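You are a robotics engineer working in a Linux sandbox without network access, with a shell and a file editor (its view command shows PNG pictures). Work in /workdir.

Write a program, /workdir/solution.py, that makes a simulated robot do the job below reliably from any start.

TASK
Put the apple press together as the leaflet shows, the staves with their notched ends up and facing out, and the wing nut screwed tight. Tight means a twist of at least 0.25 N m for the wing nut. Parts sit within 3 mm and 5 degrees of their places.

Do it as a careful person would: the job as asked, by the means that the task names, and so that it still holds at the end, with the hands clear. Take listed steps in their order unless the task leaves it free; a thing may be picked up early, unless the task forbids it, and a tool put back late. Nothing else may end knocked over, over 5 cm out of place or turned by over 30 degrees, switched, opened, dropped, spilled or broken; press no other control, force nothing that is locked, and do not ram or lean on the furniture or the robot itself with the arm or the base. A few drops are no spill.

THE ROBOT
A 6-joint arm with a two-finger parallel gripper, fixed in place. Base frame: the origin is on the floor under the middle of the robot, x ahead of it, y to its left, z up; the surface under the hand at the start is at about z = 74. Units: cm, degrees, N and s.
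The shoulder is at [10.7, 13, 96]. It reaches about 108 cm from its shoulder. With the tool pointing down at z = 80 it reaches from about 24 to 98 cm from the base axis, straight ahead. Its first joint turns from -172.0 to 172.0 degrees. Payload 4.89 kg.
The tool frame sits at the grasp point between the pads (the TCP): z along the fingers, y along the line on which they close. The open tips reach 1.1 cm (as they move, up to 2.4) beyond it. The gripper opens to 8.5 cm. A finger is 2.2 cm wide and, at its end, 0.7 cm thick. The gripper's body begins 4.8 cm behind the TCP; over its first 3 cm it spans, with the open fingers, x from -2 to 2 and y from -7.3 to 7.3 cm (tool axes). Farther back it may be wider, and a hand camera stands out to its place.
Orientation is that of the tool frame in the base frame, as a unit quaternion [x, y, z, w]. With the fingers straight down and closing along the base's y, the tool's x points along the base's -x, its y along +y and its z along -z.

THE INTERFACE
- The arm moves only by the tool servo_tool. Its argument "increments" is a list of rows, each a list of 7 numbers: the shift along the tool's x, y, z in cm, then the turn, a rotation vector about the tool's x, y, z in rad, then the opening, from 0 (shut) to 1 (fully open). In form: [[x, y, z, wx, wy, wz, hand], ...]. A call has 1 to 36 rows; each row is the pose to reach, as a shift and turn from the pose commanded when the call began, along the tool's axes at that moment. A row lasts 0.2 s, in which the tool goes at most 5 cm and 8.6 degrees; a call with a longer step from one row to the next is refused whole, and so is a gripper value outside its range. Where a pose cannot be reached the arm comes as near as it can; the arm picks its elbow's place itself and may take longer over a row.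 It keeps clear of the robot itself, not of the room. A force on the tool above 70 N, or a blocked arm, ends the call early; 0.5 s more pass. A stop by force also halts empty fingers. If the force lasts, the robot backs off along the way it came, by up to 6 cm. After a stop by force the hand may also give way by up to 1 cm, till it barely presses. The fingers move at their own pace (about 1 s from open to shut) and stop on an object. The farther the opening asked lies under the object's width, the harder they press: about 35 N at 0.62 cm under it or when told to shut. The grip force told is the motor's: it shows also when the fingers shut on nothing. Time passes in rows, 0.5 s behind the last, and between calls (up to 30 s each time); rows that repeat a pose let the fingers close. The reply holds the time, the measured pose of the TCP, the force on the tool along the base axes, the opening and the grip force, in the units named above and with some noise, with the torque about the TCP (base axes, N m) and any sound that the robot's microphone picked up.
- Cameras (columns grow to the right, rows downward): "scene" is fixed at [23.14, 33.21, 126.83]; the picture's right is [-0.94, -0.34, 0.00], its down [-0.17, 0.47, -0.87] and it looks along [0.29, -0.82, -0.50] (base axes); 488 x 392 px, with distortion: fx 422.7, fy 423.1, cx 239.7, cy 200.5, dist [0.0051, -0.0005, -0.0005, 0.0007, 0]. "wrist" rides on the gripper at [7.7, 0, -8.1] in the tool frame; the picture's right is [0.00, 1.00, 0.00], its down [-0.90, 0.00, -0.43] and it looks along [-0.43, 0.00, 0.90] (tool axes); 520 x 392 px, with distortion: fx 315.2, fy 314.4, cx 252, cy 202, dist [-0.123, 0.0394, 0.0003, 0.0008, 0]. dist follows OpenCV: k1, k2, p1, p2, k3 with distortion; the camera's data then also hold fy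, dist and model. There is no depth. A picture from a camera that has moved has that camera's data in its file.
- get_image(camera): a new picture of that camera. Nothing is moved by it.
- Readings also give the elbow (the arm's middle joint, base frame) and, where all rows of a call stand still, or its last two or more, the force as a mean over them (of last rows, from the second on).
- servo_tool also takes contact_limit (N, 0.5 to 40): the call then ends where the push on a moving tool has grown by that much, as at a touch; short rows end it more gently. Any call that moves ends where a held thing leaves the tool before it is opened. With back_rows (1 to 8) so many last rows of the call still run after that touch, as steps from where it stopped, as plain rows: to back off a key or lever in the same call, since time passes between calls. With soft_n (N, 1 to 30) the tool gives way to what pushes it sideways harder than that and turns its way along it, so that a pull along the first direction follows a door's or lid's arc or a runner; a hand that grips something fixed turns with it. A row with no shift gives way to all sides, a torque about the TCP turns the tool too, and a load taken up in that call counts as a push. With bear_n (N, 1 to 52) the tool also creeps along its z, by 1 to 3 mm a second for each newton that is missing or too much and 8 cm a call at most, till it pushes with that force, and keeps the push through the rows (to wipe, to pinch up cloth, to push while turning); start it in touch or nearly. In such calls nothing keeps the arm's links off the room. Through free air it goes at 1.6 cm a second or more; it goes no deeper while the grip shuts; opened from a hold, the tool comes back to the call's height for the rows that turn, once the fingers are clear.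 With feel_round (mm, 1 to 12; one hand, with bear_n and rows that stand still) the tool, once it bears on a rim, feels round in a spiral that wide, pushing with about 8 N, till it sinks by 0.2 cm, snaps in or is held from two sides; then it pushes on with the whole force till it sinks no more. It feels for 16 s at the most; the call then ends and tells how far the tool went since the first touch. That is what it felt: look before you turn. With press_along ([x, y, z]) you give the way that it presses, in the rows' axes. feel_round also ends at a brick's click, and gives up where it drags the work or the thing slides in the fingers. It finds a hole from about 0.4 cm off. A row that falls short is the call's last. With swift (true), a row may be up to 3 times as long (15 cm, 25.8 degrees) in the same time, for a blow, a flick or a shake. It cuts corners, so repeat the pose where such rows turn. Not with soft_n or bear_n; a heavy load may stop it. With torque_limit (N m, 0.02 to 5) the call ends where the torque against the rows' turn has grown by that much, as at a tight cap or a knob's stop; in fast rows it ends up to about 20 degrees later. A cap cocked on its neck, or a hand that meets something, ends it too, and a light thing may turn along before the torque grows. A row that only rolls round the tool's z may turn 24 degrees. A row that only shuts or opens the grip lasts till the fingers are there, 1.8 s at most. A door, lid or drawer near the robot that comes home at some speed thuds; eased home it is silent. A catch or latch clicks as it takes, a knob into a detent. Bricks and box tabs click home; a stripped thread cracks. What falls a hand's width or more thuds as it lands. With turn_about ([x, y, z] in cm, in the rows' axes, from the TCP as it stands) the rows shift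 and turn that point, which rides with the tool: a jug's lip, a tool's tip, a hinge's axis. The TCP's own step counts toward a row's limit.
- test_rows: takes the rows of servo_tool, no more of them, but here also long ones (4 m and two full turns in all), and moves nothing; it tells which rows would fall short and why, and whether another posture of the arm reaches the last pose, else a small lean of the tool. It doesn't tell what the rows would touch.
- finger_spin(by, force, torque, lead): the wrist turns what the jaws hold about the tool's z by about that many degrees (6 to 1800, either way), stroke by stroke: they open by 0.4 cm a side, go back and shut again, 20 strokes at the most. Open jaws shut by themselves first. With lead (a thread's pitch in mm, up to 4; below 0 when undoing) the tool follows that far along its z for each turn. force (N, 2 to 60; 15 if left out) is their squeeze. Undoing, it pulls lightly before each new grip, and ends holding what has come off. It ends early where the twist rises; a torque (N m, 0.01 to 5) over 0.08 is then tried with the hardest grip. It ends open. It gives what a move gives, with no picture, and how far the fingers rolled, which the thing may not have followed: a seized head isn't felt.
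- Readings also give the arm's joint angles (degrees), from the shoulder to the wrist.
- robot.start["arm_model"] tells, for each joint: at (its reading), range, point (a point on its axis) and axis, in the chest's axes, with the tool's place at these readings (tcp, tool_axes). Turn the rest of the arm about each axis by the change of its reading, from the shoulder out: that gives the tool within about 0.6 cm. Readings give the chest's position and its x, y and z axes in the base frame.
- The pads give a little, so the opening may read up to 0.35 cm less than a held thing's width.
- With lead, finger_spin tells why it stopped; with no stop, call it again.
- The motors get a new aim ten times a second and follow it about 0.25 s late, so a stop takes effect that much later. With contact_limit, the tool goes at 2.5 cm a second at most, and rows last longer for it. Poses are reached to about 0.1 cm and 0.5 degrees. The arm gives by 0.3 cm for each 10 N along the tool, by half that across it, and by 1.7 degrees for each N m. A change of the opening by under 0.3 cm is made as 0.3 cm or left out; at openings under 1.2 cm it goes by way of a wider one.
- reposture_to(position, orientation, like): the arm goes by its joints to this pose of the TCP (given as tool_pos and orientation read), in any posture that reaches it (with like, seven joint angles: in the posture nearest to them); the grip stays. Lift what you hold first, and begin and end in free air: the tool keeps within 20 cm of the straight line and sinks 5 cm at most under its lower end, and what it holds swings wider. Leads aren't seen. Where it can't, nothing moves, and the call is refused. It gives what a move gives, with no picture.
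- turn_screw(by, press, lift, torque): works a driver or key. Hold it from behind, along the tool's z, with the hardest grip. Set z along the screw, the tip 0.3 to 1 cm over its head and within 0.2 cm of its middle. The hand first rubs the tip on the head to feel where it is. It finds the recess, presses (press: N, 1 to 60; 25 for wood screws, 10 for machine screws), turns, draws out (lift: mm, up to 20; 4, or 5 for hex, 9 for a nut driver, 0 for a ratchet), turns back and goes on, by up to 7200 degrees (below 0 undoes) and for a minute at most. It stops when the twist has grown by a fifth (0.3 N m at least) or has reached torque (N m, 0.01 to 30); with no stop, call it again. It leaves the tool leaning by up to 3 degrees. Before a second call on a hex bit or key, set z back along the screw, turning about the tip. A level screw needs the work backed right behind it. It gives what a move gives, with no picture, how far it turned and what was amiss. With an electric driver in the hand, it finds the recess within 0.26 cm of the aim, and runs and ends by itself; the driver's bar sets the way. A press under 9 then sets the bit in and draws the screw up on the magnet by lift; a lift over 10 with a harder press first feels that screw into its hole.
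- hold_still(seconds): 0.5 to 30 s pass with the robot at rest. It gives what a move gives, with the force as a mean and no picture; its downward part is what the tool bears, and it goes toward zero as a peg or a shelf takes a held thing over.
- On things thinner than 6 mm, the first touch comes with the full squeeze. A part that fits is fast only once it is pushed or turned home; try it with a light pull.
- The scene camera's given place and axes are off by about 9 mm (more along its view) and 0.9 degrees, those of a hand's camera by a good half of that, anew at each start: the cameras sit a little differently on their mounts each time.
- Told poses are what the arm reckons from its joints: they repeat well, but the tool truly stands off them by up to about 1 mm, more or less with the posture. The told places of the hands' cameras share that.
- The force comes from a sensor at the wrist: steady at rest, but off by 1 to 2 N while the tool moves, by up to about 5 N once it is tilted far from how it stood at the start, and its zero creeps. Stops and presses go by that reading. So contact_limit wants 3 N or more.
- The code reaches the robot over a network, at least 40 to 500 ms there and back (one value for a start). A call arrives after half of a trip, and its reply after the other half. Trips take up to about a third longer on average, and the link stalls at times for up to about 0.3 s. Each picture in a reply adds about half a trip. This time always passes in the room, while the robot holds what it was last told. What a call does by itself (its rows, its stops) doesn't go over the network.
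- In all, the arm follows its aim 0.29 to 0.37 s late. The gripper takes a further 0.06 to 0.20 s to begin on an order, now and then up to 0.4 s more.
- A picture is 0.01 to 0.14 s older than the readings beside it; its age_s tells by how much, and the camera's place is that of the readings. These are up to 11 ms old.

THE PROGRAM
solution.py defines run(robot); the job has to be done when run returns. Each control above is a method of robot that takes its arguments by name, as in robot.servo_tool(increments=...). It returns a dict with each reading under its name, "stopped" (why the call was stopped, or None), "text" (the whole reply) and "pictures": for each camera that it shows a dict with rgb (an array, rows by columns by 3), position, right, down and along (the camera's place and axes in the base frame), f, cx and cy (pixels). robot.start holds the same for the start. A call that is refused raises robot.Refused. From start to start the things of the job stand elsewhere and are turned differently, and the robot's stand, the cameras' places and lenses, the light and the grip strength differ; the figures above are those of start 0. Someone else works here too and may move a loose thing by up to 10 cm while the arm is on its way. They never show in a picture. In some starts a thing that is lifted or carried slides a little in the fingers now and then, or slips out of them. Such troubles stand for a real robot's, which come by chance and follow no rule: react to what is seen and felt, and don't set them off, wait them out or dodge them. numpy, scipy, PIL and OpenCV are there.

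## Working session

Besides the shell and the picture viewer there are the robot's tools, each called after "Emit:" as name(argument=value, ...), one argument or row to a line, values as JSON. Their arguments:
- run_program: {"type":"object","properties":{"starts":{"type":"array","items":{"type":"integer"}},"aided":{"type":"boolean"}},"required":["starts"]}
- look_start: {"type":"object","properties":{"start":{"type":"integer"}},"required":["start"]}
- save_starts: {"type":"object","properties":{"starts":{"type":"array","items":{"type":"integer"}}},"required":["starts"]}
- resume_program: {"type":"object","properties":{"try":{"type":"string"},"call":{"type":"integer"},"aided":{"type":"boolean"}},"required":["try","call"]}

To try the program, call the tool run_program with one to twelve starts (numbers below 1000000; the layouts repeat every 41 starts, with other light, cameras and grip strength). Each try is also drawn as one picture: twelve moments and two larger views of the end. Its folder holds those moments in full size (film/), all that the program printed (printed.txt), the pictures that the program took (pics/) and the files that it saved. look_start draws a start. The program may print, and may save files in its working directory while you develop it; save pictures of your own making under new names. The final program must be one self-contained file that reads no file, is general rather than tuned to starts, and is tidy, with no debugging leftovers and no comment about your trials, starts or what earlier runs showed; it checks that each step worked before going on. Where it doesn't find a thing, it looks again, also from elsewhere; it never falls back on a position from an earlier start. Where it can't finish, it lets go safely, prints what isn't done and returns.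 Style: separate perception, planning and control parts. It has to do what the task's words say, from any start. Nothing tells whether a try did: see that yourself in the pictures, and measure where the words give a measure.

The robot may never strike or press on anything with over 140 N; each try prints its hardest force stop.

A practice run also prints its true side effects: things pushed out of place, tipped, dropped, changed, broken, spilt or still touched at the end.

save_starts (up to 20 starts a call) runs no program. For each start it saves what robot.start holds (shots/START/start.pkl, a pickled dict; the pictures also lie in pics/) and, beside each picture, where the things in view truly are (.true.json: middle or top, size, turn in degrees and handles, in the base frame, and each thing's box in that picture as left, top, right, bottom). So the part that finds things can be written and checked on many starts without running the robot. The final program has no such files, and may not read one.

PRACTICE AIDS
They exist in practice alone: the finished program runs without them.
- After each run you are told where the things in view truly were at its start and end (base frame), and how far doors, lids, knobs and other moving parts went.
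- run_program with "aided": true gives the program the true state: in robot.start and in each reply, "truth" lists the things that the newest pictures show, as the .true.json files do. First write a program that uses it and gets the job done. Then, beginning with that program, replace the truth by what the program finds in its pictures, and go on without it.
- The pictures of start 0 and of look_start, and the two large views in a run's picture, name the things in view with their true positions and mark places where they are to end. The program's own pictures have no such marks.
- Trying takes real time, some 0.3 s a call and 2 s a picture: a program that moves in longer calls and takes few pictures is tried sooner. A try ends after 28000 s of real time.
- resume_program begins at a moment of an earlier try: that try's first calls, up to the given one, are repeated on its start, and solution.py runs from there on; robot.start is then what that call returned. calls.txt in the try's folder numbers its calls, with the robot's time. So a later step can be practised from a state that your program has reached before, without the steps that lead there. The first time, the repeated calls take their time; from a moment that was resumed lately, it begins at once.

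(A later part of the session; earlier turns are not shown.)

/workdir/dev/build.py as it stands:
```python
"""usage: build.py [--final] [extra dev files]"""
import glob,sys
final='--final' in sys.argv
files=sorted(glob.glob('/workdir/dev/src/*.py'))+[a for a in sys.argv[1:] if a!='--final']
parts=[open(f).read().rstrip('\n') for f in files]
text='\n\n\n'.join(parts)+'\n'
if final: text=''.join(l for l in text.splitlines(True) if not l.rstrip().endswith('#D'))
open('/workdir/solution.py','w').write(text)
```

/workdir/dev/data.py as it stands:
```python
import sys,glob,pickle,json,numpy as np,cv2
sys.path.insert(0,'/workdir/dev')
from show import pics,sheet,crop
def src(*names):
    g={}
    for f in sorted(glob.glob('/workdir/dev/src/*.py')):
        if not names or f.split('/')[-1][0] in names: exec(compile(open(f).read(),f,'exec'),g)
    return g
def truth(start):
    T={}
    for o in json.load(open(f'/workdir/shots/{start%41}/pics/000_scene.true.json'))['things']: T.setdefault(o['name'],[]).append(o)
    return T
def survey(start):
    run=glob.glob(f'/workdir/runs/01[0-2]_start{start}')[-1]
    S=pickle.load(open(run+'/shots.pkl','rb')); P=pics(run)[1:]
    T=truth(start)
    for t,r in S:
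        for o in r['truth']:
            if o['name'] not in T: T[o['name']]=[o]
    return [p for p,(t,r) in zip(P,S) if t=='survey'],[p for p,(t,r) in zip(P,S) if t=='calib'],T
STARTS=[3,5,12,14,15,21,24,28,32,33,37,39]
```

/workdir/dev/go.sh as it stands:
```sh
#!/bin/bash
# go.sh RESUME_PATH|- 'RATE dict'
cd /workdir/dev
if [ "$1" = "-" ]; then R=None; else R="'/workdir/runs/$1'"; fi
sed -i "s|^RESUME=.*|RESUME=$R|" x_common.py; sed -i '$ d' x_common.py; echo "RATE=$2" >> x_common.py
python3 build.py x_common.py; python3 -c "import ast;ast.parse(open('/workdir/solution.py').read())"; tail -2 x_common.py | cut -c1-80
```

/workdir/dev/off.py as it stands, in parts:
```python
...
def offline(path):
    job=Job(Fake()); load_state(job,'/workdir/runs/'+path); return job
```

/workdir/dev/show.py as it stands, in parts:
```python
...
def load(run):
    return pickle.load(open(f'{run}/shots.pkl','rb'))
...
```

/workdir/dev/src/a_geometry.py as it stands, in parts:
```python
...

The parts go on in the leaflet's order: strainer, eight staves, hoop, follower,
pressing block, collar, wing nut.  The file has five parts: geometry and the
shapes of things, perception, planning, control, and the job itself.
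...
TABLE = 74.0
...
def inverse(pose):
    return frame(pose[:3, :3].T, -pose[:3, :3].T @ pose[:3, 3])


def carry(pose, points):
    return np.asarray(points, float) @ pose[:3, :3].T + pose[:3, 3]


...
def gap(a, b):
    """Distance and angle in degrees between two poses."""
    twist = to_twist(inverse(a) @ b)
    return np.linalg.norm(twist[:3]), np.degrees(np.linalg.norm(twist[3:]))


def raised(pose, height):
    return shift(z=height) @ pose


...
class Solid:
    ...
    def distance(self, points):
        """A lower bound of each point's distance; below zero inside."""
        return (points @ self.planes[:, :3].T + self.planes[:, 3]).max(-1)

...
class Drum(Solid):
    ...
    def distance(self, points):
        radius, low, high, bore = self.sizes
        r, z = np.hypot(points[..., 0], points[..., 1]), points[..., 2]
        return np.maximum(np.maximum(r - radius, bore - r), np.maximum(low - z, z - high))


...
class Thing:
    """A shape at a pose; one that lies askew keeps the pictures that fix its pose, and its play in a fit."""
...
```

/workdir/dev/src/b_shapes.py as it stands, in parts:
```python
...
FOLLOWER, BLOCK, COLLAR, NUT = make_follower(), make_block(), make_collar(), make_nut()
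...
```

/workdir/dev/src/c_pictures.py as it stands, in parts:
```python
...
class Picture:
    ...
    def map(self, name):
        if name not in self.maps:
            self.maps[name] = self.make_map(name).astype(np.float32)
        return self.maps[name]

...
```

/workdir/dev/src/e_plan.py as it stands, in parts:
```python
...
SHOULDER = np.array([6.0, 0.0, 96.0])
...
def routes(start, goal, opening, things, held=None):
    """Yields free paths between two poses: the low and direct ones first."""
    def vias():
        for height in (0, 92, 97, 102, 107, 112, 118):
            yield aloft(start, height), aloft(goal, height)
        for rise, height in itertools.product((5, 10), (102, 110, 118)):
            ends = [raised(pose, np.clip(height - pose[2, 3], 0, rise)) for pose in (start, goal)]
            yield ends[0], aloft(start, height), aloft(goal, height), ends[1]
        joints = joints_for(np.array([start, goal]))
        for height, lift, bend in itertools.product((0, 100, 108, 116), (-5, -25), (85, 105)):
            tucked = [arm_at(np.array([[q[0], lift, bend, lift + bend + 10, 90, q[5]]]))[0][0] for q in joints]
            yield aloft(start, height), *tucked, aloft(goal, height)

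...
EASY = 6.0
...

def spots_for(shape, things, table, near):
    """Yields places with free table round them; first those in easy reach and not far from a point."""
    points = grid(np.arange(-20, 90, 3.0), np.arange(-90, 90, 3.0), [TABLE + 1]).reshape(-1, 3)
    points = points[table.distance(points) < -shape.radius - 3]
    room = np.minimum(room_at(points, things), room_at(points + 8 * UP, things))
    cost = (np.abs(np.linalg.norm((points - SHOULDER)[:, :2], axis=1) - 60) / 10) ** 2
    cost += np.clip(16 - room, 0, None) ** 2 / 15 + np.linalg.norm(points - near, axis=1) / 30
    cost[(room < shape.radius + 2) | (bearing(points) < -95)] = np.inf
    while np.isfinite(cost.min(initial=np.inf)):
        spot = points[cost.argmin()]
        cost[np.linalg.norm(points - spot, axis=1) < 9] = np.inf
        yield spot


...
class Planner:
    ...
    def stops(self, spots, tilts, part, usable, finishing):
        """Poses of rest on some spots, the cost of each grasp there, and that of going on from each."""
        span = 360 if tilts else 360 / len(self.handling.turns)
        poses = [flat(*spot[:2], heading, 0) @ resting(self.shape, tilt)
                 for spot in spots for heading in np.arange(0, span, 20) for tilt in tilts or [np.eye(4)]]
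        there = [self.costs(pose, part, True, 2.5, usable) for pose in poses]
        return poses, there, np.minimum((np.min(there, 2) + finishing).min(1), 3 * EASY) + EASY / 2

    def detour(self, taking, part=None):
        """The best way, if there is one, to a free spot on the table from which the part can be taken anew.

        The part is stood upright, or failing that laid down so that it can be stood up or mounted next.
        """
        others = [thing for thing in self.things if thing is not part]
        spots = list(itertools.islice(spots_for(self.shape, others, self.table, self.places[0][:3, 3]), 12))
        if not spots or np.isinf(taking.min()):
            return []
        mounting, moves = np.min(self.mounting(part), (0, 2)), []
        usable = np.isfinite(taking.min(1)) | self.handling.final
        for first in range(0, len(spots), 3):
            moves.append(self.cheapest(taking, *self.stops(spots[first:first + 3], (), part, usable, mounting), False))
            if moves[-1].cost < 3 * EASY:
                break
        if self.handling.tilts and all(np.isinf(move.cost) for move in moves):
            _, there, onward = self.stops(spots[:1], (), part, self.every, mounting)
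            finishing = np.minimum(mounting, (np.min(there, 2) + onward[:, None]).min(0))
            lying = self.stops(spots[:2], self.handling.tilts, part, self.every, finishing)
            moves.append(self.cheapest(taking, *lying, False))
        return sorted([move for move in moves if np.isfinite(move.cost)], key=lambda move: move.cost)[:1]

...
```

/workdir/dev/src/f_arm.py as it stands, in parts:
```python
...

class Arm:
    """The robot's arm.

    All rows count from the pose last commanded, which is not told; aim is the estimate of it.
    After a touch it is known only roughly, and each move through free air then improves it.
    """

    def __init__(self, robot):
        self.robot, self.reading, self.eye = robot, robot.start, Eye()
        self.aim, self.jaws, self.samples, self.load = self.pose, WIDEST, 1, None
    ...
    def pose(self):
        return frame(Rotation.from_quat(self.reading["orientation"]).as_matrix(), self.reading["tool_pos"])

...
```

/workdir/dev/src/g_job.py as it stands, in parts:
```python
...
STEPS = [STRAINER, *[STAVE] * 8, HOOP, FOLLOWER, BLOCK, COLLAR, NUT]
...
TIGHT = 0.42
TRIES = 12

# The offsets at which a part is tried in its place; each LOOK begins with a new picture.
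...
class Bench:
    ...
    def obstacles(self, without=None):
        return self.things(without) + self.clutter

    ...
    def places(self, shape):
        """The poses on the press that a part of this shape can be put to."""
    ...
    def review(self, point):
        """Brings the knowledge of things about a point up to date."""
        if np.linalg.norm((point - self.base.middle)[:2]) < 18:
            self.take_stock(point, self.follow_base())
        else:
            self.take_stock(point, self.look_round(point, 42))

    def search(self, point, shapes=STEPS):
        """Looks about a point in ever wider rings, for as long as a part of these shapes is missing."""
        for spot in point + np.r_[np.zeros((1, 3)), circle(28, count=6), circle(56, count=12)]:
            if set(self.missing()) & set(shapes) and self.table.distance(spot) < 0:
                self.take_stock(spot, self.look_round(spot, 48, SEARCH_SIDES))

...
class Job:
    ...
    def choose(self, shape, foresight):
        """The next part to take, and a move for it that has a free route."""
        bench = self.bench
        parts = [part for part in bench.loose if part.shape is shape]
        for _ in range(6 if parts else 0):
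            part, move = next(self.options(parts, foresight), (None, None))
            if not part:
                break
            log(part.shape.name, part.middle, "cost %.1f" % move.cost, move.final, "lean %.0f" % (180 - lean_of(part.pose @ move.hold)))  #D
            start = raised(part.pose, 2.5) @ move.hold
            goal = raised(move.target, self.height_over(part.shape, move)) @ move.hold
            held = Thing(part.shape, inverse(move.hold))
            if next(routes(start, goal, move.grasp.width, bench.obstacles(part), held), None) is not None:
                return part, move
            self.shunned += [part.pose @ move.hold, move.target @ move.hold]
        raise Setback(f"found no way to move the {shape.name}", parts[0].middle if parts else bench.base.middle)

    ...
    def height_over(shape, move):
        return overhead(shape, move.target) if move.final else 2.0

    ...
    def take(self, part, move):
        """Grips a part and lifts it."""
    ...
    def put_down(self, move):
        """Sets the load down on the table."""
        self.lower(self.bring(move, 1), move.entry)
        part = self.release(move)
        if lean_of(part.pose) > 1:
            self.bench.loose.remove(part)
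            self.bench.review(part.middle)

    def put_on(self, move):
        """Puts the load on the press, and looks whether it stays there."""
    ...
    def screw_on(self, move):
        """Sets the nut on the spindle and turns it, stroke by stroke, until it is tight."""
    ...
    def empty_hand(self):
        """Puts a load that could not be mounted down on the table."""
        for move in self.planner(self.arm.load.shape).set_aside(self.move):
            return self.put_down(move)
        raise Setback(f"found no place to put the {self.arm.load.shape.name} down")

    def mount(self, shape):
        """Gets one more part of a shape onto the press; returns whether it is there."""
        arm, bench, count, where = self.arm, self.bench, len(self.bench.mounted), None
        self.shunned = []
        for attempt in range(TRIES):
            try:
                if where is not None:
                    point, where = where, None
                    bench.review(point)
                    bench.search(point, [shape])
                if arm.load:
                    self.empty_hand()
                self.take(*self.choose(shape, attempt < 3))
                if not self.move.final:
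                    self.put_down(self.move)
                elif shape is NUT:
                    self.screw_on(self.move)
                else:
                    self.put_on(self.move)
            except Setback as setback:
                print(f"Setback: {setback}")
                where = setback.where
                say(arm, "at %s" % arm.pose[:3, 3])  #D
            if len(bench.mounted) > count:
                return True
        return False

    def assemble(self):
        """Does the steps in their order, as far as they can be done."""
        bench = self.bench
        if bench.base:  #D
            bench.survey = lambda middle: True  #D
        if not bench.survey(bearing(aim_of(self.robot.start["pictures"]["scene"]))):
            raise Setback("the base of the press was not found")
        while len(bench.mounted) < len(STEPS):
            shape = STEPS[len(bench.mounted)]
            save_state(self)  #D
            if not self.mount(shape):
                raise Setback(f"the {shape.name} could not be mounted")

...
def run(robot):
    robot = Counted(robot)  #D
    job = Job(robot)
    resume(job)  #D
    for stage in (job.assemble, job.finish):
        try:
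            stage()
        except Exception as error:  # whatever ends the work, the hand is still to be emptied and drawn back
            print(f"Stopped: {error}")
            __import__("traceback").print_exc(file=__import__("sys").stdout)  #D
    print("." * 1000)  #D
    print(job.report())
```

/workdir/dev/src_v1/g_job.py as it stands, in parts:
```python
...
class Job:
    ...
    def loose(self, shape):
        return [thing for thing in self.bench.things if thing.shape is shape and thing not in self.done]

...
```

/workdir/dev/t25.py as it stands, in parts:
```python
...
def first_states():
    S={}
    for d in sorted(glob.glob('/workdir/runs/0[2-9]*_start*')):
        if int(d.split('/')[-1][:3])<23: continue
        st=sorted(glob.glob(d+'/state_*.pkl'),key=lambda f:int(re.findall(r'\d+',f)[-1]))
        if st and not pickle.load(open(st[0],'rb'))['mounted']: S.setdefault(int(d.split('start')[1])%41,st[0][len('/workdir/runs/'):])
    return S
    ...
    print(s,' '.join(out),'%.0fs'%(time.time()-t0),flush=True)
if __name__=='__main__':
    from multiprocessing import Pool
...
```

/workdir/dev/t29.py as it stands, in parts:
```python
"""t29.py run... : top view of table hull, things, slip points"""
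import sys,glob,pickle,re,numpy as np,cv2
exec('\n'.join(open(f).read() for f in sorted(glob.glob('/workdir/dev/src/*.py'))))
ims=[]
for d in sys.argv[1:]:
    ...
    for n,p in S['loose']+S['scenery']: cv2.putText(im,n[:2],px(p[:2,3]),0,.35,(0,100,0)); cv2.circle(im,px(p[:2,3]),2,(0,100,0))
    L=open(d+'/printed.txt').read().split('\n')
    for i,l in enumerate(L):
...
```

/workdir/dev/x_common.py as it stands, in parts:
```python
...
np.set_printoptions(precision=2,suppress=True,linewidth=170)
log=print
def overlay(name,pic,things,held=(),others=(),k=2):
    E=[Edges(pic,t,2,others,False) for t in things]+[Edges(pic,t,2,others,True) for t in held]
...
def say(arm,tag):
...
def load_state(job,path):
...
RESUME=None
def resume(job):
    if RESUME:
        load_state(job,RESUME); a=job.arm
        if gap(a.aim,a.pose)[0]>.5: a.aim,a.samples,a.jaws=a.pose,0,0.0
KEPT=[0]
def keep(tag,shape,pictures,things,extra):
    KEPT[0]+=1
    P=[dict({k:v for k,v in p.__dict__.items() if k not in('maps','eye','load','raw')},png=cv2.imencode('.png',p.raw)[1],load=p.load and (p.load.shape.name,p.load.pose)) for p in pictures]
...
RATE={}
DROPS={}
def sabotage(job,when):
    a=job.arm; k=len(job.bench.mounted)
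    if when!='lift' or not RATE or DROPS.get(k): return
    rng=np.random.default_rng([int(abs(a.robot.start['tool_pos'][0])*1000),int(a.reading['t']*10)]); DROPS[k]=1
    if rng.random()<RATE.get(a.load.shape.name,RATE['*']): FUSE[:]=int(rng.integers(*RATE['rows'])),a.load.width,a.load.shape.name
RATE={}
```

```bash
cd /workdir/dev; cat off.py; cat > t30.py <<'E'
"""carry risk sim: t30.py [layouts]; per carry: least edge distance / top height / mean chance of the floor"""
import sys,time,glob,re,io,contextlib,collections
src=open('t25.py').read(); exec(src[src.index('import'):src.index('def sim')])
LAM={'wing nut':8,'stave':3.5,'follower':4,'collar':3,'strainer':3,'hoop':2,'block':1.5}
def sim(arg):
    s,path=arg
    job=offline(path); b=job.bench; out=[]; R=[]; t0=time.time()
    for shape in STEPS:
        job.shunned=[]
        for attempt in range(5):
            try:
                with contextlib.redirect_stdout(io.StringIO()) as f: part,move=job.choose(shape,attempt<3)
            except Setback: out.append('INF(%s)'%shape.name); break
            start=raised(part.pose,2.5)@move.hold; goal=raised(move.target,job.height_over(part.shape,move))@move.hold; held=Thing(part.shape,inverse(move.hold))
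            args=(start,goal,move.grasp.width,b.obstacles(part),held)
            P=next(routes(*args,b.table) if 'table' in routes.__code__.co_varnames[:routes.__code__.co_argcount] else routes(*args))
            M=np.array([carry(p@held.pose,part.shape.middle) for p in [start,*P]]); d=-b.table.distance(M); h=M[:,2]-TABLE
            lam=LAM[part.shape.name]*np.sqrt(np.clip(h,6,None)/22); r=np.where(d>0,.5*np.exp(-d/lam),1-.5*np.exp(d/lam)).mean()
            R.append((part.shape.name+('' if move.final else ' H'),r,len(P),move.cost))
            if part.shape is NUT or r>.06: out.append('%s%s c%.0f d%.0f-%.0f-%.0f h%.0f r%.0f%%;'%(part.shape.name[:3],'' if move.final else 'H',move.cost,d[0],d.min(),d[-1],h.max(),100*r))
            part.pose=move.target
            if move.final: b.loose.remove(part); b.mounted.append(part); break
        else: out.append('LOOP'); break
        if out and out[-1].startswith('INF'): break
    print(s,' '.join(out),'%.0fs'%(time.time()-t0),flush=True); return R
if __name__=='__main__':
    from multiprocessing import Pool
    S=first_states(); L=[int(a) for a in sys.argv[1:]] or sorted(S)
    A=collections.defaultdict(list)
    for R in Pool(2).map(sim,[(s,S[s]) for s in L],1):
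        for n,*v in R: A[n].append(v)
    for n,v in A.items(): v=np.array(v); print('%-12s n %3d risk/layout %.3f rows %.0f cost %.1f'%(n,len(v),v[:,0].sum()/len(L),v[:,1].mean(),v[:,2].mean()))
E
OMP_NUM_THREADS=1 OPENBLAS_NUM_THREADS=1 timeout 560 python3 t30.py > /tmp/risk0.txt; sort -n /tmp/risk0.txt | cut -c1-200
```

```text
from data import *
g=src(); exec(open("/workdir/dev/x_common.py").read(),g); globals().update(g)
class Fake:
    start={'orientation':[0,1,0,0],'tool_pos':[58,-5,106],'opening':8.5}
def offline(path):
    job=Job(Fake()); load_state(job,'/workdir/runs/'+path); return job
0 sta c2 d4-4-12 h22 r7%; winH c4 d21-16-16 h17 r2%; win c0 d16-16-17 h23 r2%; 44s
1 winH c4 d20-8-8 h17 r6%; win c0 d8-8-27 h23 r8%; 41s
2 winH c7 d8-8-8 h17 r14%; winH c3 d8-8-8 h17 r15%; win c0 d8-8-25 h24 r10%; 67s
3 sta c0 d5-5-13 h33 r7%; sta c3 d4-4-17 h31 r7%; winH c3 d38-14-14 h17 r2%; win c0 d14-13-13 h23 r3%; 45s
4 winH c4 d18-11-11 h17 r4%; win c0 d11-11-22 h23 r4%; 44s
5 winH c4 d19-10-10 h17 r6%; win c0 d10-10-25 h27 r7%; 45s
6 winH c3 d30-8-8 h27 r6%; win c0 d8-8-26 h27 r8%; 42s
7 winH c3 d22-8-8 h32 r8%; win c0 d8-8-27 h27 r9%; 37s
8 winH c7 d13-8-8 h18 r10%; winH c3 d8-8-8 h17 r13%; win c0 d8-8-27 h27 r9%; 63s
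9 winH c3 d21-7-7 h32 r9%; win c0 d7-7-22 h27 r11%; 42s
10 winH c3 d15-9-9 h17 r8%; win c0 d9-9-27 h24 r6%; 35s
11 winH c3 d26-14-14 h17 r3%; win c0 d14-14-22 h23 r2%; 38s
12 winH c3 d20-7-7 h27 r7%; win c0 d7-7-27 h23 r9%; 54s
13 winH c3 d13-10-10 h27 r9%; win c0 d10-10-27 h27 r7%; 41s
14 winH c3 d17-15-15 h17 r4%; win c0 d15-15-26 h23 r3%; 41s
15 winH c4 d39-7-7 h27 r7%; win c0 d7-7-27 h23 r9%; 59s
16 winH c3 d6-6-19 h32 r10%; win c0 d19-19-26 h27 r4%; 46s
17 winH c3 d33-9-9 h27 r5%; win c0 d9-9-24 h27 r8%; 43s
18 winH c6 d35-9-9 h27 r6%; winH c3 d9-9-9 h17 r9%; win c0 d9-9-27 h23 r7%; 59s
19 winH c7 d15-15-15 h17 r3%; winH c3 d15-7-7 h27 r7%; win c0 d7-7-24 h27 r10%; 64s
20 winH c5 d21-6-6 h27 r8%; win c0 d6-6-26 h23 r10%; 39s
21 winH c3 d14-8-8 h27 r9%; win c0 d8-8-23 h27 r10%; 39s
22 winH c3 d20-10-10 h17 r6%; win c0 d10-10-27 h27 r7%; 44s
```

```bash
cd /workdir/dev; cat > /tmp/rep.py <<'E'
import glob
F={f:open(f).read() for f in glob.glob('/workdir/dev/src/*.py')}
def rep(a,b,n=1):
    hits=[f for f in F if a in F[f]]
    assert len(hits)==1 and F[hits[0]].count(a)==n,(a,hits)
    F[hits[0]]=F[hits[0]].replace(a,b)
def done():
    for f in F: open(f,'w').write(F[f])
E
cat > /tmp/e1.py <<'E'
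exec(open('/tmp/rep.py').read())
rep('''def spots_for(shape, things, table, near):
    """Yields places with free table round them; first those in easy reach and not far from a point."""
''','''def peril(points, table):
    """The cost of handling a part at these points, so near to the table's edge."""
    return (np.clip(table.distance(points) + 28, 0, None) / 8) ** 2


def spots_for(shape, things, table, near):
    """Yields places with free table round them: first those in easy reach, off the edge and near to some points."""
''')
rep('''    cost = (np.abs(np.linalg.norm((points - SHOULDER)[:, :2], axis=1) - 60) / 10) ** 2
    cost += np.clip(16 - room, 0, None) ** 2 / 15 + np.linalg.norm(points - near, axis=1) / 30
''','''    cost = ((np.linalg.norm((points - SHOULDER)[:, :2], axis=1) - 62) / 13) ** 2 + peril(points, table)
    cost += np.clip(14 - room, 0, None) ** 2 / 20 + sum(np.linalg.norm(points - point, axis=1) for point in near) / 30
''')
rep('''        return poses, there, np.minimum((np.min(there, 2) + finishing).min(1), 3 * EASY) + EASY / 2
''','''        onward = np.minimum((np.min(there, 2) + finishing).min(1), 3 * EASY)
        return poses, there, onward + EASY / 2 + peril(np.array(poses)[:, :3, 3], self.table) / 2
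''')
rep('''        spots = list(itertools.islice(spots_for(self.shape, others, self.table, self.places[0][:3, 3]), 12))
''','''        near = [self.places[0][:3, 3]] + ([part.middle] if part else [])
        spots = list(itertools.islice(spots_for(self.shape, others, self.table, near), 12))
''')
rep('''        for height in (0, 92, 97, 102, 107, 112, 118):
''','''        for height in (0, *((83, 87) if held else ()), 92, 97, 102, 107, 112, 118):
''')
done()
E
python3 /tmp/e1.py; export OMP_NUM_THREADS=1 OPENBLAS_NUM_THREADS=1; (python3 t30.py > /tmp/risk1.txt 2>&1 &) ; sleep 560; sort -n /tmp/risk1.txt | cut -c1-200
```

```text
0 sta c2 d4-4-12 h22 r7%; winH c4 d21-21-32 h12 r0%; win c0 d32-17-17 h23 r2%; 47s
1 winH c4 d20-20-31 h17 r1%; win c0 d31-27-27 h23 r1%; 44s
2 winH c7 d8-8-33 h12 r3%; winH c3 d33-33-33 h8 r0%; win c0 d33-25-25 h23 r1%; 81s
3 sta c0 d5-5-13 h33 r7%; sta c3 d4-4-17 h31 r7%; winH c3 d38-28-32 h17 r0%; win c0 d32-13-13 h23 r2%; 55s
4 winH c4 d18-18-26 h17 r1%; win c0 d26-22-22 h23 r1%; 51s
5 winH c4 d19-18-24 h32 r4%; win c0 d24-23-25 h27 r3%; 48s
6 winH c3 d30-30-32 h8 r0%; win c0 d32-26-26 h23 r1%; 47s
7 winH c3 d22-22-29 h8 r0%; win c0 d29-27-27 h23 r1%; 42s
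8 winH c7 d13-13-32 h22 r3%; winH c3 d32-29-32 h17 r0%; win c0 d32-27-27 h23 r1%; 87s
9 winH c3 d21-21-24 h17 r1%; win c0 d24-22-22 h23 r2%; 57s
10 winH c3 d15-15-26 h32 r5%; win c0 d26-26-27 h23 r1%; 52s
11 winH c4 d26-20-20 h12 r1%; win c0 d20-20-22 h23 r2%; 54s
12 winH c3 d20-20-22 h12 r1%; win c0 d22-22-27 h27 r3%; 77s
13 winH c3 d13-13-24 h32 r5%; win c0 d24-24-27 h23 r1%; 61s
14 winH c3 d17-17-33 h17 r1%; win c0 d33-23-26 h27 r3%; 53s
15 winH c4 d39-30-32 h17 r0%; win c0 d32-23-27 h27 r3%; 78s
16 winH c3 d6-6-33 h27 r7%; win c0 d33-26-26 h23 r1%; 60s
17 winH c3 d33-33-33 h8 r0%; win c0 d33-24-24 h23 r2%; 58s
```

```bash
cd /workdir/dev; cat t27.py; sleep 540; sort -n /tmp/risk1.txt | cut -c1-200 | tail -n +19
```

```text
"""drop coverage: t27.py SHAPE trials seed"""
import sys,time,glob,re,io,contextlib
exec(open('off.py').read())
RESTS={STAVE:OTHER_RESTS[STAVE][:4]+[turn('z',0)],STRAINER:[np.eye(4)],HOOP:[np.eye(4)],FOLLOWER:[np.eye(4),FOLLOWER_ON_SIDE],BLOCK:[np.eye(4),turn('x',90)],COLLAR:[np.eye(4)],
 NUT:[np.eye(4),turn('x',90)@turn('z',15),turn('x',-90),turn('x',180)]}
def states(shape):
    out=[]
    for f in sorted(glob.glob('/workdir/runs/0*/state_*.pkl')):
        if int(f.split('/')[3][:3])<23: continue
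        d=pickle.load(open(f,'rb'))
        if STEPS[len(d['mounted'])] is shape: out.append(f[14:])
    return out
def sim(arg):
    name,seed,k=arg; shape=SHAPES[name]; rng=np.random.default_rng([seed,k]); path=rng.choice(S); job=offline(path); b=job.bench; t0=time.time()
    parts=[p for p in b.loose if p.shape is shape]
    if not parts: return
    part=parts[rng.integers(len(parts))]; r=k%len(RESTS[shape]); home=part.middle
    for _ in range(200):
        xy=(home+(b.base.middle-home)*rng.random()**2)[:2]+rng.normal(size=2)*6
        P=flat(*xy,rng.random()*360,0)@resting(shape,RESTS[shape][r])
        if shape_cloud(shape).distance(P[None],b.obstacles(part))[0]>0.1 and b.table.distance(P[:3,3])<-3: break
    part.pose=P; gapd=shape_cloud(shape).distance(P[None],b.obstacles(part))[0]; out=[]
    while shape is STEPS[min(len(b.mounted),13)] and part in b.loose and len(out)<14:
        try:
            with contextlib.redirect_stdout(io.StringIO()): p,move=job.choose(shape,True)
        except Setback: out.append('INF'); break
        out.append('%s%s%.0f'%('' if move.final else 'H','*' if p is part else p.shape.name[:2],move.cost)); p.pose=move.target
        if p.shape is BLOCK and lean_of(p.pose)>5: p.pose=flat(*p.middle[:2],heading_of(p.pose))
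        if move.final: b.loose.remove(p); b.mounted.append(p)
    print(name,k,path,'rest',r,xy.round(),'gap %.1f'%gapd,' '.join(out),'%.0fs'%(time.time()-t0),flush=True)
if __name__=='__main__':
    from multiprocessing import Pool
    S=states(SHAPES[sys.argv[1]])
    Pool(2).map(sim,[(sys.argv[1],int(sys.argv[3]),k) for k in range(int(sys.argv[2]))],1)
18 winH c6 d35-35-36 h8 r0%; winH c3 d36-34-36 h12 r0%; win c0 d36-27-27 h23 r1%; 78s
19 winH c7 d15-15-25 h30 r4%; winH c3 d25-25-34 h12 r0%; win c0 d34-24-24 h24 r2%; 83s
20 winH c5 d21-21-29 h17 r1%; win c0 d29-26-26 h23 r1%; 52s
21 winH c3 d14-14-23 h32 r6%; win c0 d23-23-23 h23 r2%; 52s
22 winH c4 d20-18-23 h32 r4%; win c0 d23-23-27 h27 r3%; 55s
23 winH c6 d17-17-32 h8 r0%; winH c3 d32-31-32 h8 r0%; win c0 d32-23-27 h27 r3%; 87s
24 winH c6 d7-7-24 h8 r2%; winH c3 d24-24-33 h8 r0%; win c0 d33-23-26 h27 r3%; 73s
25 winH c3 d12-12-29 h13 r2%; win c0 d29-23-27 h27 r3%; 45s
26 winH c5 d9-9-20 h12 r3%; win c0 d20-20-25 h27 r4%; 47s
27 winH c5 d20-20-32 h22 r1%; win c0 d32-17-17 h23 r2%; 39s
28 winH c7 d13-13-25 h22 r2%; winH c3 d25-25-31 h17 r0%; win c0 d31-14-14 h27 r4%; 59s
29 winH c3 d18-18-28 h22 r2%; win c0 d28-19-19 h23 r2%; 48s
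30 hoo c2 d12-0-9 h43 r11%; winH c5 d5-5-32 h27 r13%; win c0 d32-9-9 h23 r4%; 56s
31 winH c3 d9-9-32 h17 r4%; win c0 d32-17-17 h23 r2%; 50s
32 winH c5 d11-11-32 h13 r2%; win c0 d32-27-27 h23 r1%; 76s
33 winH c3 d17-17-33 h12 r1%; win c0 d33-12-12 h27 r5%; 58s
34 winH c8 d36-33-33 h4 r0%; winH c3 d33-33-33 h8 r0%; win c0 d33-26-26 h23 r1%; 71s
35 sta c0 d4-4-29 h33 r9%; winH c3 d7-7-29 h12 r2%; win c0 d29-25-25 h23 r2%; 55s
36 INF(hoop) 39s
37 winH c3 d12-12-26 h32 r6%; win c0 d26-24-24 h23 r2%; 49s
38 winH c3 d10-10-22 h12 r2%; win c0 d22-22-27 h27 r3%; 47s
```

```bash
cd /workdir/dev; tail -12 /tmp/risk1.txt; cat > /tmp/e2.py <<'E'
exec(open('/tmp/rep.py').read())
rep('''class Arm:
''','''class Lost(Setback):
    """The part whose turn it is has not been seen anywhere."""


class Arm:
''')
rep('''        for _ in range(6 if parts else 0):
''','''        if not parts:
            raise Lost(f"the {shape.name} is nowhere to be seen", bench.base.middle)
        for _ in range(6):
''')
rep('''parts[0].middle if parts else bench.base.middle)''','''parts[0].middle)''')
a=F['/workdir/dev/src/g_job.py']; i=a.index('    def mount(self, shape):'); j=a.index('    def assemble(self):')
rep(a[i:j],'''    def advance(self, shape, foresight):
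        """Makes the next move toward mounting a part of a shape."""
        if self.arm.load:
            self.empty_hand()
        self.take(*self.choose(shape, foresight))
        if not self.move.final:
            self.put_down(self.move)
        elif shape is NUT:
            self.screw_on(self.move)
        else:
            self.put_on(self.move)

    def mount(self, shape):
        """Gets one more part of a shape onto the press; returns whether it is there."""
        bench, count, where, searches = self.bench, len(self.bench.mounted), None, 0
        self.shunned = []
        for attempt in range(TRIES):
            try:
                if where is not None:
                    point, where = where, None
                    bench.review(point)
                    bench.search(point, [shape])
                if len(bench.mounted) == count:
                    self.advance(shape, attempt < 3)
            except Setback as setback:
                print(f"Setback: {setback}")
                where, searches = setback.where, searches + isinstance(setback, Lost)
                say(self.arm, "at %s" % self.arm.pose[:3, 3])  #D
            if len(bench.mounted) > count or searches == SEARCHES:
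                break
        return len(bench.mounted) > count

''')
rep('''TRIES = 12
''','''TRIES, SEARCHES = 14, 3
''')
rep('''    print("." * 1000)  #D
''','')
done()
s=open('/workdir/dev/x_common.py').read()
s=s.replace("log=print\n","""import builtins,glob,os
def print(*a,file=None):
    if not os.getcwd().startswith('/workdir/dev'):
        with open('log.txt','a') as f: builtins.print(*a,file=f)
        if not str(a[0]).startswith(('Setback','Stopped','The ','Not m')): return
    builtins.print(*a)
log=print
""").replace("def print(*a,file=None):","def print(*a,**k):").replace("    builtins.print(*a)\n","    builtins.print(*a,**k)\n")
s=s.replace("""    if RESUME:
        load_state(job,RESUME); a=job.arm
""","""    a=job.arm
    if RESUME or a.reading['t']>30:
        path=RESUME or min(sorted(glob.glob('/workdir/runs/0[3-9]*/state_*.pkl')),key=lambda f:sum(gap(pickle.load(open(f,'rb'))['aim'],a.pose)*np.array([1,.1])).round(2))
        print('resumed',path); load_state(job,path)
""")
open('/workdir/dev/x_common.py','w').write(s)
for n in ('rep2.py','rep.py','t29.py'):
    s=open('/workdir/dev/'+n).read().replace("open(d+'/printed.txt')","open((glob.glob(d+'/log.txt')+[d+'/printed.txt'])[0])"); open('/workdir/dev/'+n,'w').write(s)
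E
python3 /tmp/e2.py; ./go.sh - "{'*':1.0,'rows':(3,14)}"; for s in 41 42 43 44 45 46 47 48 49 50; do echo $s $(grep STATE ../runs/034_start$s/printed.txt | tail -1); done
```

```text
38 winH c3 d10-10-22 h12 r2%; win c0 d22-22-27 h27 r3%; 47s
39 winH c4 d34-21-21 h12 r0%; win c0 d21-21-27 h23 r2%; 50s
strainer     n  40 risk/layout 0.001 rows 23 cost 2.0
stave        n 320 risk/layout 0.051 rows 25 cost 1.2
hoop         n  39 risk/layout 0.004 rows 30 cost 1.8
follower     n  39 risk/layout 0.004 rows 20 cost 1.3
block        n  39 risk/layout 0.000 rows 26 cost 0.8
collar       n  39 risk/layout 0.005 rows 26 cost 2.7
wing nut H   n  47 risk/layout 0.023 rows 31 cost 4.0
wing nut     n  39 risk/layout 0.021 rows 24 cost 0.0
stave H      n   6 risk/layout 0.001 rows 23 cost 5.2
follower H   n   1 risk/layout 0.000 rows 27 cost 5.9
    if rng.random()<RATE.get(a.load.shape.name,RATE['*']): FUSE[:]=int(rng.integ
RATE={'*':1.0,'rows':(3,14)}
41 STATE 361 t 650.3
42 STATE 350 t 672.9
43 STATE 348 t 662.6
44 STATE 411 t 827.8
45 STATE 346 t 712.2
46 STATE 344 t 691.6
47 STATE 388 t 664.7
48 STATE 332 t 623.0
49 STATE 386 t 628.1
50 STATE 325 t 649.3
```

```bash
cd /workdir/dev; python3 - <<'E'
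s=open('x_common.py').read()
s=s.replace("or DROPS.get(k): return","or DROPS.get(k,0)>=RATE.get('most',1): return").replace("; DROPS[k]=1\n","\n").replace("a.load.width,a.load.shape.name\n","a.load.width,a.load.shape.name; DROPS[k]=DROPS.get(k,0)+1\n")
open('x_common.py','w').write(s)
E
./go.sh - "{'*':0.75,'rows':(3,16),'most':3}"; tail -7 x_common.py
```

```text
    if rng.random()<RATE.get(a.load.shape.name,RATE['*']): FUSE[:]=int(rng.integ
RATE={'*':0.75,'rows':(3,16),'most':3}
DROPS={}
def sabotage(job,when):
    a=job.arm; k=len(job.bench.mounted)
    if when!='lift' or not RATE or DROPS.get(k,0)>=RATE.get('most',1): return
    rng=np.random.default_rng([int(abs(a.robot.start['tool_pos'][0])*1000),int(a.reading['t']*10)])
    if rng.random()<RATE.get(a.load.shape.name,RATE['*']): FUSE[:]=int(rng.integers(*RATE['rows'])),a.load.width,a.load.shape.name; DROPS[k]=DROPS.get(k,0)+1
RATE={'*':0.75,'rows':(3,16),'most':3}
```

Emit:
resume_program(
  try="034_start46",
  call=344,
  aided=true,
)

```text
start 46: the program ran to its end; ended at 709 s after 8 calls; force stops 0; side effects: none; picture: runs/035_start46/film.png
truly, at the start (base frame, cm): press base middle [45.6, -58.5, 84.0], turned -138.0 degrees; oak stave middle [81.0, -58.6, 79.5], turned 58.0 degrees; oak stave middle [82.2, -44.5, 79.5], turned 160.0 degrees; oak stave middle [80.3, -31.8, 79.5], turned -28.0 degrees; oak stave middle [59.2, -41.8, 79.5], turned 121.0 degrees; oak stave middle [59.6, -65.2, 79.5], turned 142.0 degrees; oak stave middle [63.9, -62.6, 79.5], turned 174.0 degrees; oak stave middle [76.5, -53.6, 79.5], turned 103.0 degrees; oak stave middle [43.6, -37.9, 79.5], turned 101.0 degrees; steel strainer middle [38.3, -80.6, 75.2], turned 113.0 degrees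; iron hoop middle [24.3, -68.9, 74.9], turned -129.0 degrees; beech follower middle [28.7, -99.3, 78.6], turned 119.0 degrees; pressing block middle [82.4, -24.5, 75.2], turned 113.0 degrees; brass collar middle [37.3, -43.0, 74.6], turned 8.0 degrees; wing nut middle [64.2, -34.1, 75.2], turned -32.0 degrees
truly, at the end (base frame, cm): press base middle [45.6, -58.5, 84.0], turned -138.0 degrees; oak stave middle [41.9, -63.4, 82.5], turned -48.0 degrees; oak stave middle [50.4, -63.9, 82.5], turned 42.0 degrees; oak stave middle [42.3, -54.8, 82.5], turned -138.0 degrees; oak stave middle [50.9, -55.3, 82.5], turned 132.0 degrees; oak stave middle [46.7, -53.3, 82.5], turned 177.0 degrees; oak stave middle [46.1, -65.4, 82.5], turned -3.0 degrees; oak stave middle [40.3, -59.0, 82.5], turned -93.0 degrees; oak stave middle [52.4, -59.7, 82.5], turned 87.0 degrees; iron hoop middle [46.4, -59.3, 86.5], turned 42.0 degrees; beech follower middle [46.4, -59.3, 84.0], turned 148.0 degrees; pressing block middle [46.4, -59.3, 89.8], turned -138.0 degrees; brass collar middle [46.4, -59.3, 91.6], turned 107.0 degrees; wing nut middle [64.2, -34.1, 75.2], turned -32.0 degrees
Stopped: 'scene'
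Traceback (most recent call last):
  File "solution.py", line 2207, in run
    stage()
    ~~~~~^^
  File "solution.py", line 2164, in assemble
    if not bench.survey(bearing(aim_of(self.robot.start["pictures"]["scene"]))):
                                       ~~~~~~~~~~~~~~~~~~~~~~~~~~~~^^^^^^^^^
KeyError: 'scene'
Not mounted: wing nut.
```

Emit:
resume_program(
  try="034_start50",
  call=325,
  aided=true,
)

```text
start 50: the program ran to its end; ended at 664 s after 7 calls; force stops 0; side effects: none; picture: runs/036_start50/film.png
truly, at the start (base frame, cm): press base middle [63.8, 21.6, 84.0], turned -43.0 degrees; oak stave middle [79.5, 43.9, 79.5], turned 120.0 degrees; oak stave middle [80.5, 35.6, 79.5], turned -163.0 degrees; oak stave middle [58.5, 55.4, 79.5], turned 46.0 degrees; oak stave middle [68.6, 39.3, 79.5], turned -64.0 degrees; oak stave middle [46.8, 40.4, 79.5], turned 13.0 degrees; oak stave middle [36.3, 31.6, 79.5], turned 4.0 degrees; oak stave middle [41.3, 23.6, 79.5], turned 171.0 degrees; oak stave middle [51.6, 62.2, 79.5], turned -64.0 degrees; steel strainer middle [85.1, 16.6, 75.2], turned -32.0 degrees; iron hoop middle [78.5, 0.2, 74.9], turned 127.0 degrees; beech follower middle [104.1, 6.8, 78.6], turned -123.0 degrees; pressing block middle [49.2, 33.5, 75.2], turned -146.0 degrees; brass collar middle [33.3, 52.4, 74.6], turned 164.0 degrees; wing nut middle [40.7, 65.4, 75.2], turned 75.0 degrees; stave holder middle [52.3, 48.1, 75.3], turned -45.0 degrees
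truly, at the end (base frame, cm): press base middle [63.8, 21.6, 84.0], turned -43.0 degrees; oak stave middle [70.6, 22.7, 82.5], turned 93.0 degrees; oak stave middle [60.1, 26.6, 82.5], turned -132.0 degrees; oak stave middle [69.0, 18.4, 82.5], turned 47.0 degrees; oak stave middle [58.5, 22.2, 82.5], turned -88.0 degrees; oak stave middle [64.8, 16.4, 82.5], turned 2.0 degrees; oak stave middle [60.5, 18.0, 82.5], turned -43.0 degrees; oak stave middle [68.7, 27.0, 82.5], turned 137.0 degrees; oak stave middle [64.3, 28.6, 82.5], turned -177.0 degrees; steel strainer middle [64.6, 22.5, 78.2], turned -45.0 degrees; iron hoop middle [64.5, 22.5, 86.5], turned -43.0 degrees; beech follower middle [64.5, 22.6, 84.0], turned -95.0 degrees; pressing block middle [64.5, 22.5, 89.8], turned 138.0 degrees; brass collar middle [64.6, 22.5, 91.6], turned 119.0 degrees; wing nut middle [40.7, 65.4, 75.2], turned 75.0 degrees
Stopped: 'scene'
Traceback (most recent call last):
  File "solution.py", line 2207, in run
    stage()
    ~~~~~^^
  File "solution.py", line 2164, in assemble
    if not bench.survey(bearing(aim_of(self.robot.start["pictures"]["scene"]))):
                                       ~~~~~~~~~~~~~~~~~~~~~~~~~~~~^^^^^^^^^
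KeyError: 'scene'
Not mounted: wing nut.
```

Emit:
resume_program(
  try="034_start48",
  call=332,
  aided=true,
)

```text
start 48: the program ran to its end; ended at 639 s after 8 calls; force stops 0; side effects: none; picture: runs/037_start48/film.png
truly, at the start (base frame, cm): press base middle [53.4, -42.1, 84.0], turned -82.0 degrees; oak stave middle [44.5, -1.9, 79.5], turned -5.0 degrees; oak stave middle [45.5, -13.7, 79.5], turned -75.0 degrees; oak stave middle [65.0, -21.3, 79.5], turned -98.0 degrees; oak stave middle [57.2, -0.8, 79.5], turned 116.0 degrees; oak stave middle [79.2, -22.1, 79.5], turned -166.0 degrees; oak stave middle [42.5, -23.0, 79.5], turned 177.0 degrees; oak stave middle [41.7, -15.9, 79.5], turned -80.0 degrees; oak stave middle [37.3, -33.4, 79.5], turned 169.0 degrees; steel strainer middle [60.3, -70.3, 75.2], turned 128.0 degrees; iron hoop middle [42.2, -69.5, 74.9], turned -90.0 degrees; beech follower middle [60.1, -90.1, 78.6], turned 99.0 degrees; pressing block middle [36.2, -44.4, 75.2], turned 66.0 degrees; brass collar middle [31.4, -12.9, 74.6], turned -59.0 degrees; wing nut middle [70.5, 0.7, 75.2], turned 6.0 degrees; stave holder middle [56.0, -18.0, 75.3], turned -90.0 degrees
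truly, at the end (base frame, cm): press base middle [53.4, -42.1, 84.0], turned -82.0 degrees; oak stave middle [49.6, -38.3, 82.5], turned -127.0 degrees; oak stave middle [50.8, -46.8, 82.5], turned -37.0 degrees; oak stave middle [60.5, -41.2, 82.5], turned 98.0 degrees; oak stave middle [48.5, -42.8, 82.5], turned -82.0 degrees; oak stave middle [55.3, -48.0, 82.5], turned 8.0 degrees; oak stave middle [53.7, -36.0, 82.5], turned -172.0 degrees; oak stave middle [58.2, -37.1, 82.5], turned 143.0 degrees; oak stave middle [59.3, -45.7, 82.5], turned 53.0 degrees; iron hoop middle [54.4, -42.0, 86.5], turned 98.0 degrees; beech follower middle [54.5, -42.1, 84.0], turned 77.0 degrees; pressing block middle [54.4, -42.0, 89.8], turned 98.0 degrees; brass collar middle [54.5, -42.1, 91.6], turned 70.0 degrees; wing nut middle [70.5, 0.7, 75.2], turned 6.0 degrees
Stopped: 'scene'
Traceback (most recent call last):
  File "solution.py", line 2207, in run
    stage()
    ~~~~~^^
  File "solution.py", line 2164, in assemble
    if not bench.survey(bearing(aim_of(self.robot.start["pictures"]["scene"]))):
                                       ~~~~~~~~~~~~~~~~~~~~~~~~~~~~^^^^^^^^^
KeyError: 'scene'
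Not mounted: wing nut.
```

Emit:
resume_program(
  try="034_start45",
  call=346,
  aided=true,
)

```text
start 45: the program ran to its end; ended at 725 s after 7 calls; force stops 0; side effects: none; picture: runs/038_start45/film.png
truly, at the start (base frame, cm): press base middle [40.9, 60.0, 84.0], turned -175.0 degrees; oak stave middle [15.0, 48.5, 79.5], turned 116.0 degrees; oak stave middle [12.7, 74.0, 79.5], turned 3.0 degrees; oak stave middle [21.3, 46.2, 79.5], turned 174.0 degrees; oak stave middle [57.4, 75.9, 79.5], turned 179.0 degrees; oak stave middle [1.8, 48.2, 79.5], turned -137.0 degrees; oak stave middle [26.9, 72.7, 79.5], turned -116.0 degrees; oak stave middle [7.3, 85.7, 79.5], turned 116.0 degrees; oak stave middle [42.6, 43.6, 79.5], turned 82.0 degrees; steel strainer middle [60.7, 57.1, 75.2], turned 2.0 degrees; iron hoop middle [80.2, 51.1, 74.9], turned -157.0 degrees; beech follower middle [75.5, 74.0, 78.6], turned -156.0 degrees; pressing block middle [22.6, 51.7, 75.2], turned -5.0 degrees; brass collar middle [6.3, 76.6, 74.6], turned -22.0 degrees; wing nut middle [7.4, 55.0, 75.2], turned 104.0 degrees; stave holder middle [13.0, 66.0, 75.3], turned 0.0 degrees
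truly, at the end (base frame, cm): press base middle [40.9, 60.0, 84.0], turned -175.0 degrees; oak stave middle [37.1, 54.2, 82.5], turned -39.0 degrees; oak stave middle [45.7, 55.0, 82.5], turned 50.0 degrees; oak stave middle [44.9, 63.5, 82.5], turned 140.0 degrees; oak stave middle [41.5, 52.8, 82.5], turned 5.0 degrees; oak stave middle [47.0, 59.4, 82.5], turned 95.0 degrees; oak stave middle [36.3, 62.7, 82.5], turned -130.0 degrees; oak stave middle [40.4, 64.9, 82.5], turned -175.0 degrees; oak stave middle [34.9, 58.3, 82.5], turned -84.0 degrees; iron hoop middle [40.9, 58.8, 86.5], turned 5.0 degrees; beech follower middle [40.9, 58.8, 84.0], turned -156.0 degrees; pressing block middle [41.0, 58.8, 89.8], turned 5.0 degrees; brass collar middle [40.9, 58.8, 91.6], turned 19.0 degrees; wing nut middle [7.4, 55.0, 75.2], turned 104.0 degrees
Stopped: 'scene'
Traceback (most recent call last):
  File "solution.py", line 2207, in run
    stage()
    ~~~~~^^
  File "solution.py", line 2164, in assemble
    if not bench.survey(bearing(aim_of(self.robot.start["pictures"]["scene"]))):
                                       ~~~~~~~~~~~~~~~~~~~~~~~~~~~~^^^^^^^^^
KeyError: 'scene'
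Not mounted: wing nut.
```

```bash
cd /workdir/dev; python3 - <<'E'
s=open('x_common.py').read()
s=s.replace("print('resumed',path); load_state(job,path)","print('resumed',path); load_state(job,path); job.robot.start=dict(job.robot.start,pictures={'scene':dict(position=[0,0,100],along=[1,0,-1])})")
open('x_common.py','w').write(s)
E
./go.sh - "{'*':0.75,'rows':(3,16),'most':3}" >/dev/null
```

```text
(no output)
```

Emit:
resume_program(
  try="034_start46",
  call=344,
  aided=true,
)

```text
start 46: the program ran to its end; ended at 1127 s after 222 calls; force stops 0; side effects: none; picture: runs/039_start46/film.png
truly, at the start (base frame, cm): press base middle [45.6, -58.5, 84.0], turned -138.0 degrees; oak stave middle [81.0, -58.6, 79.5], turned 58.0 degrees; oak stave middle [82.2, -44.5, 79.5], turned 160.0 degrees; oak stave middle [80.3, -31.8, 79.5], turned -28.0 degrees; oak stave middle [59.2, -41.8, 79.5], turned 121.0 degrees; oak stave middle [59.6, -65.2, 79.5], turned 142.0 degrees; oak stave middle [63.9, -62.6, 79.5], turned 174.0 degrees; oak stave middle [76.5, -53.6, 79.5], turned 103.0 degrees; oak stave middle [43.6, -37.9, 79.5], turned 101.0 degrees; steel strainer middle [38.3, -80.6, 75.2], turned 113.0 degrees; iron hoop middle [24.3, -68.9, 74.9], turned -129.0 degrees; beech follower middle [28.7, -99.3, 78.6], turned 119.0 degrees; pressing block middle [82.4, -24.5, 75.2], turned 113.0 degrees; brass collar middle [37.3, -43.0, 74.6], turned 8.0 degrees; wing nut middle [64.2, -34.1, 75.2], turned -32.0 degrees
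truly, at the end (base frame, cm): press base middle [45.6, -58.5, 84.0], turned -138.0 degrees; oak stave middle [41.9, -63.4, 82.5], turned -48.0 degrees; oak stave middle [50.4, -63.9, 82.5], turned 42.0 degrees; oak stave middle [42.3, -54.8, 82.5], turned -138.0 degrees; oak stave middle [50.9, -55.3, 82.5], turned 132.0 degrees; oak stave middle [46.7, -53.3, 82.5], turned 177.0 degrees; oak stave middle [46.1, -65.4, 82.5], turned -3.0 degrees; oak stave middle [40.3, -59.0, 82.5], turned -93.0 degrees; oak stave middle [52.4, -59.7, 82.5], turned 87.0 degrees; iron hoop middle [46.4, -59.3, 86.5], turned 42.0 degrees; beech follower middle [46.4, -59.3, 84.0], turned 148.0 degrees; pressing block middle [46.4, -59.3, 89.8], turned -138.0 degrees; brass collar middle [46.4, -59.3, 91.6], turned 107.0 degrees; wing nut middle [42.0, -70.4, 75.2], turned 45.0 degrees
Setback: the wing nut slipped out of the fingers
Setback: found no way to move the wing nut
Setback: found no way to move the wing nut
Setback: found no way to move the wing nut
Setback: found no way to move the wing nut
Setback: found no way to move the wing nut
Setback: found no way to move the wing nut
Setback: found no way to move the wing nut
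Setback: found no way to move the wing nut
Setback: found no way to move the wing nut
Setback: found no way to move the wing nut
Setback: found no way to move the wing nut
Setback: found no way to move the wing nut
Stopped: the wing nut could not be mounted
Traceback (most recent call last):
  File "solution.py", line 2207, in run
    stage()
    ~~~~~^^
  File "solution.py", line 2170, in assemble
    raise Setback(f"the {shape.name} could not be mounted")
<run_path>.Setback: the wing nut could not be mounted
Not mounted: wing nut.
```

Emit:
resume_program(
  try="034_start50",
  call=325,
  aided=true,
)

```text
start 50: the program ran to its end; ended at 1334 s after 292 calls; force stops 0; side effects: gk press nut was dropped, not set down; picture: runs/040_start50/film.png
truly, at the start (base frame, cm): press base middle [63.8, 21.6, 84.0], turned -43.0 degrees; oak stave middle [79.5, 43.9, 79.5], turned 120.0 degrees; oak stave middle [80.5, 35.6, 79.5], turned -163.0 degrees; oak stave middle [58.5, 55.4, 79.5], turned 46.0 degrees; oak stave middle [68.6, 39.3, 79.5], turned -64.0 degrees; oak stave middle [46.8, 40.4, 79.5], turned 13.0 degrees; oak stave middle [36.3, 31.6, 79.5], turned 4.0 degrees; oak stave middle [41.3, 23.6, 79.5], turned 171.0 degrees; oak stave middle [51.6, 62.2, 79.5], turned -64.0 degrees; steel strainer middle [85.1, 16.6, 75.2], turned -32.0 degrees; iron hoop middle [78.5, 0.2, 74.9], turned 127.0 degrees; beech follower middle [104.1, 6.8, 78.6], turned -123.0 degrees; pressing block middle [49.2, 33.5, 75.2], turned -146.0 degrees; brass collar middle [33.3, 52.4, 74.6], turned 164.0 degrees; wing nut middle [40.7, 65.4, 75.2], turned 75.0 degrees; stave holder middle [52.3, 48.1, 75.3], turned -45.0 degrees
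truly, at the end (base frame, cm): press base middle [63.8, 21.6, 84.0], turned -43.0 degrees; oak stave middle [70.6, 22.7, 82.5], turned 93.0 degrees; oak stave middle [60.1, 26.6, 82.5], turned -132.0 degrees; oak stave middle [69.0, 18.4, 82.5], turned 47.0 degrees; oak stave middle [58.5, 22.3, 82.5], turned -88.0 degrees; oak stave middle [64.8, 16.4, 82.5], turned 2.0 degrees; oak stave middle [60.4, 18.0, 82.5], turned -43.0 degrees; oak stave middle [68.7, 27.0, 82.5], turned 137.0 degrees; oak stave middle [64.3, 28.6, 82.5], turned -177.0 degrees; steel strainer middle [64.6, 22.5, 78.2], turned -45.0 degrees; iron hoop middle [64.5, 22.5, 86.5], turned -43.0 degrees; beech follower middle [64.5, 22.6, 84.0], turned -96.0 degrees; pressing block middle [64.5, 22.5, 89.8], turned 138.0 degrees; brass collar middle [64.6, 22.5, 91.6], turned 119.0 degrees; wing nut middle [64.5, 22.5, 93.9], turned 62.0 degrees
Setback: the wing nut slipped out of the fingers
Setback: the wing nut slipped out of the fingers
Setback: the wing nut slipped out of the fingers
Setback: the wing nut slipped out of the fingers
The press is put together and its wing nut is tight.
```

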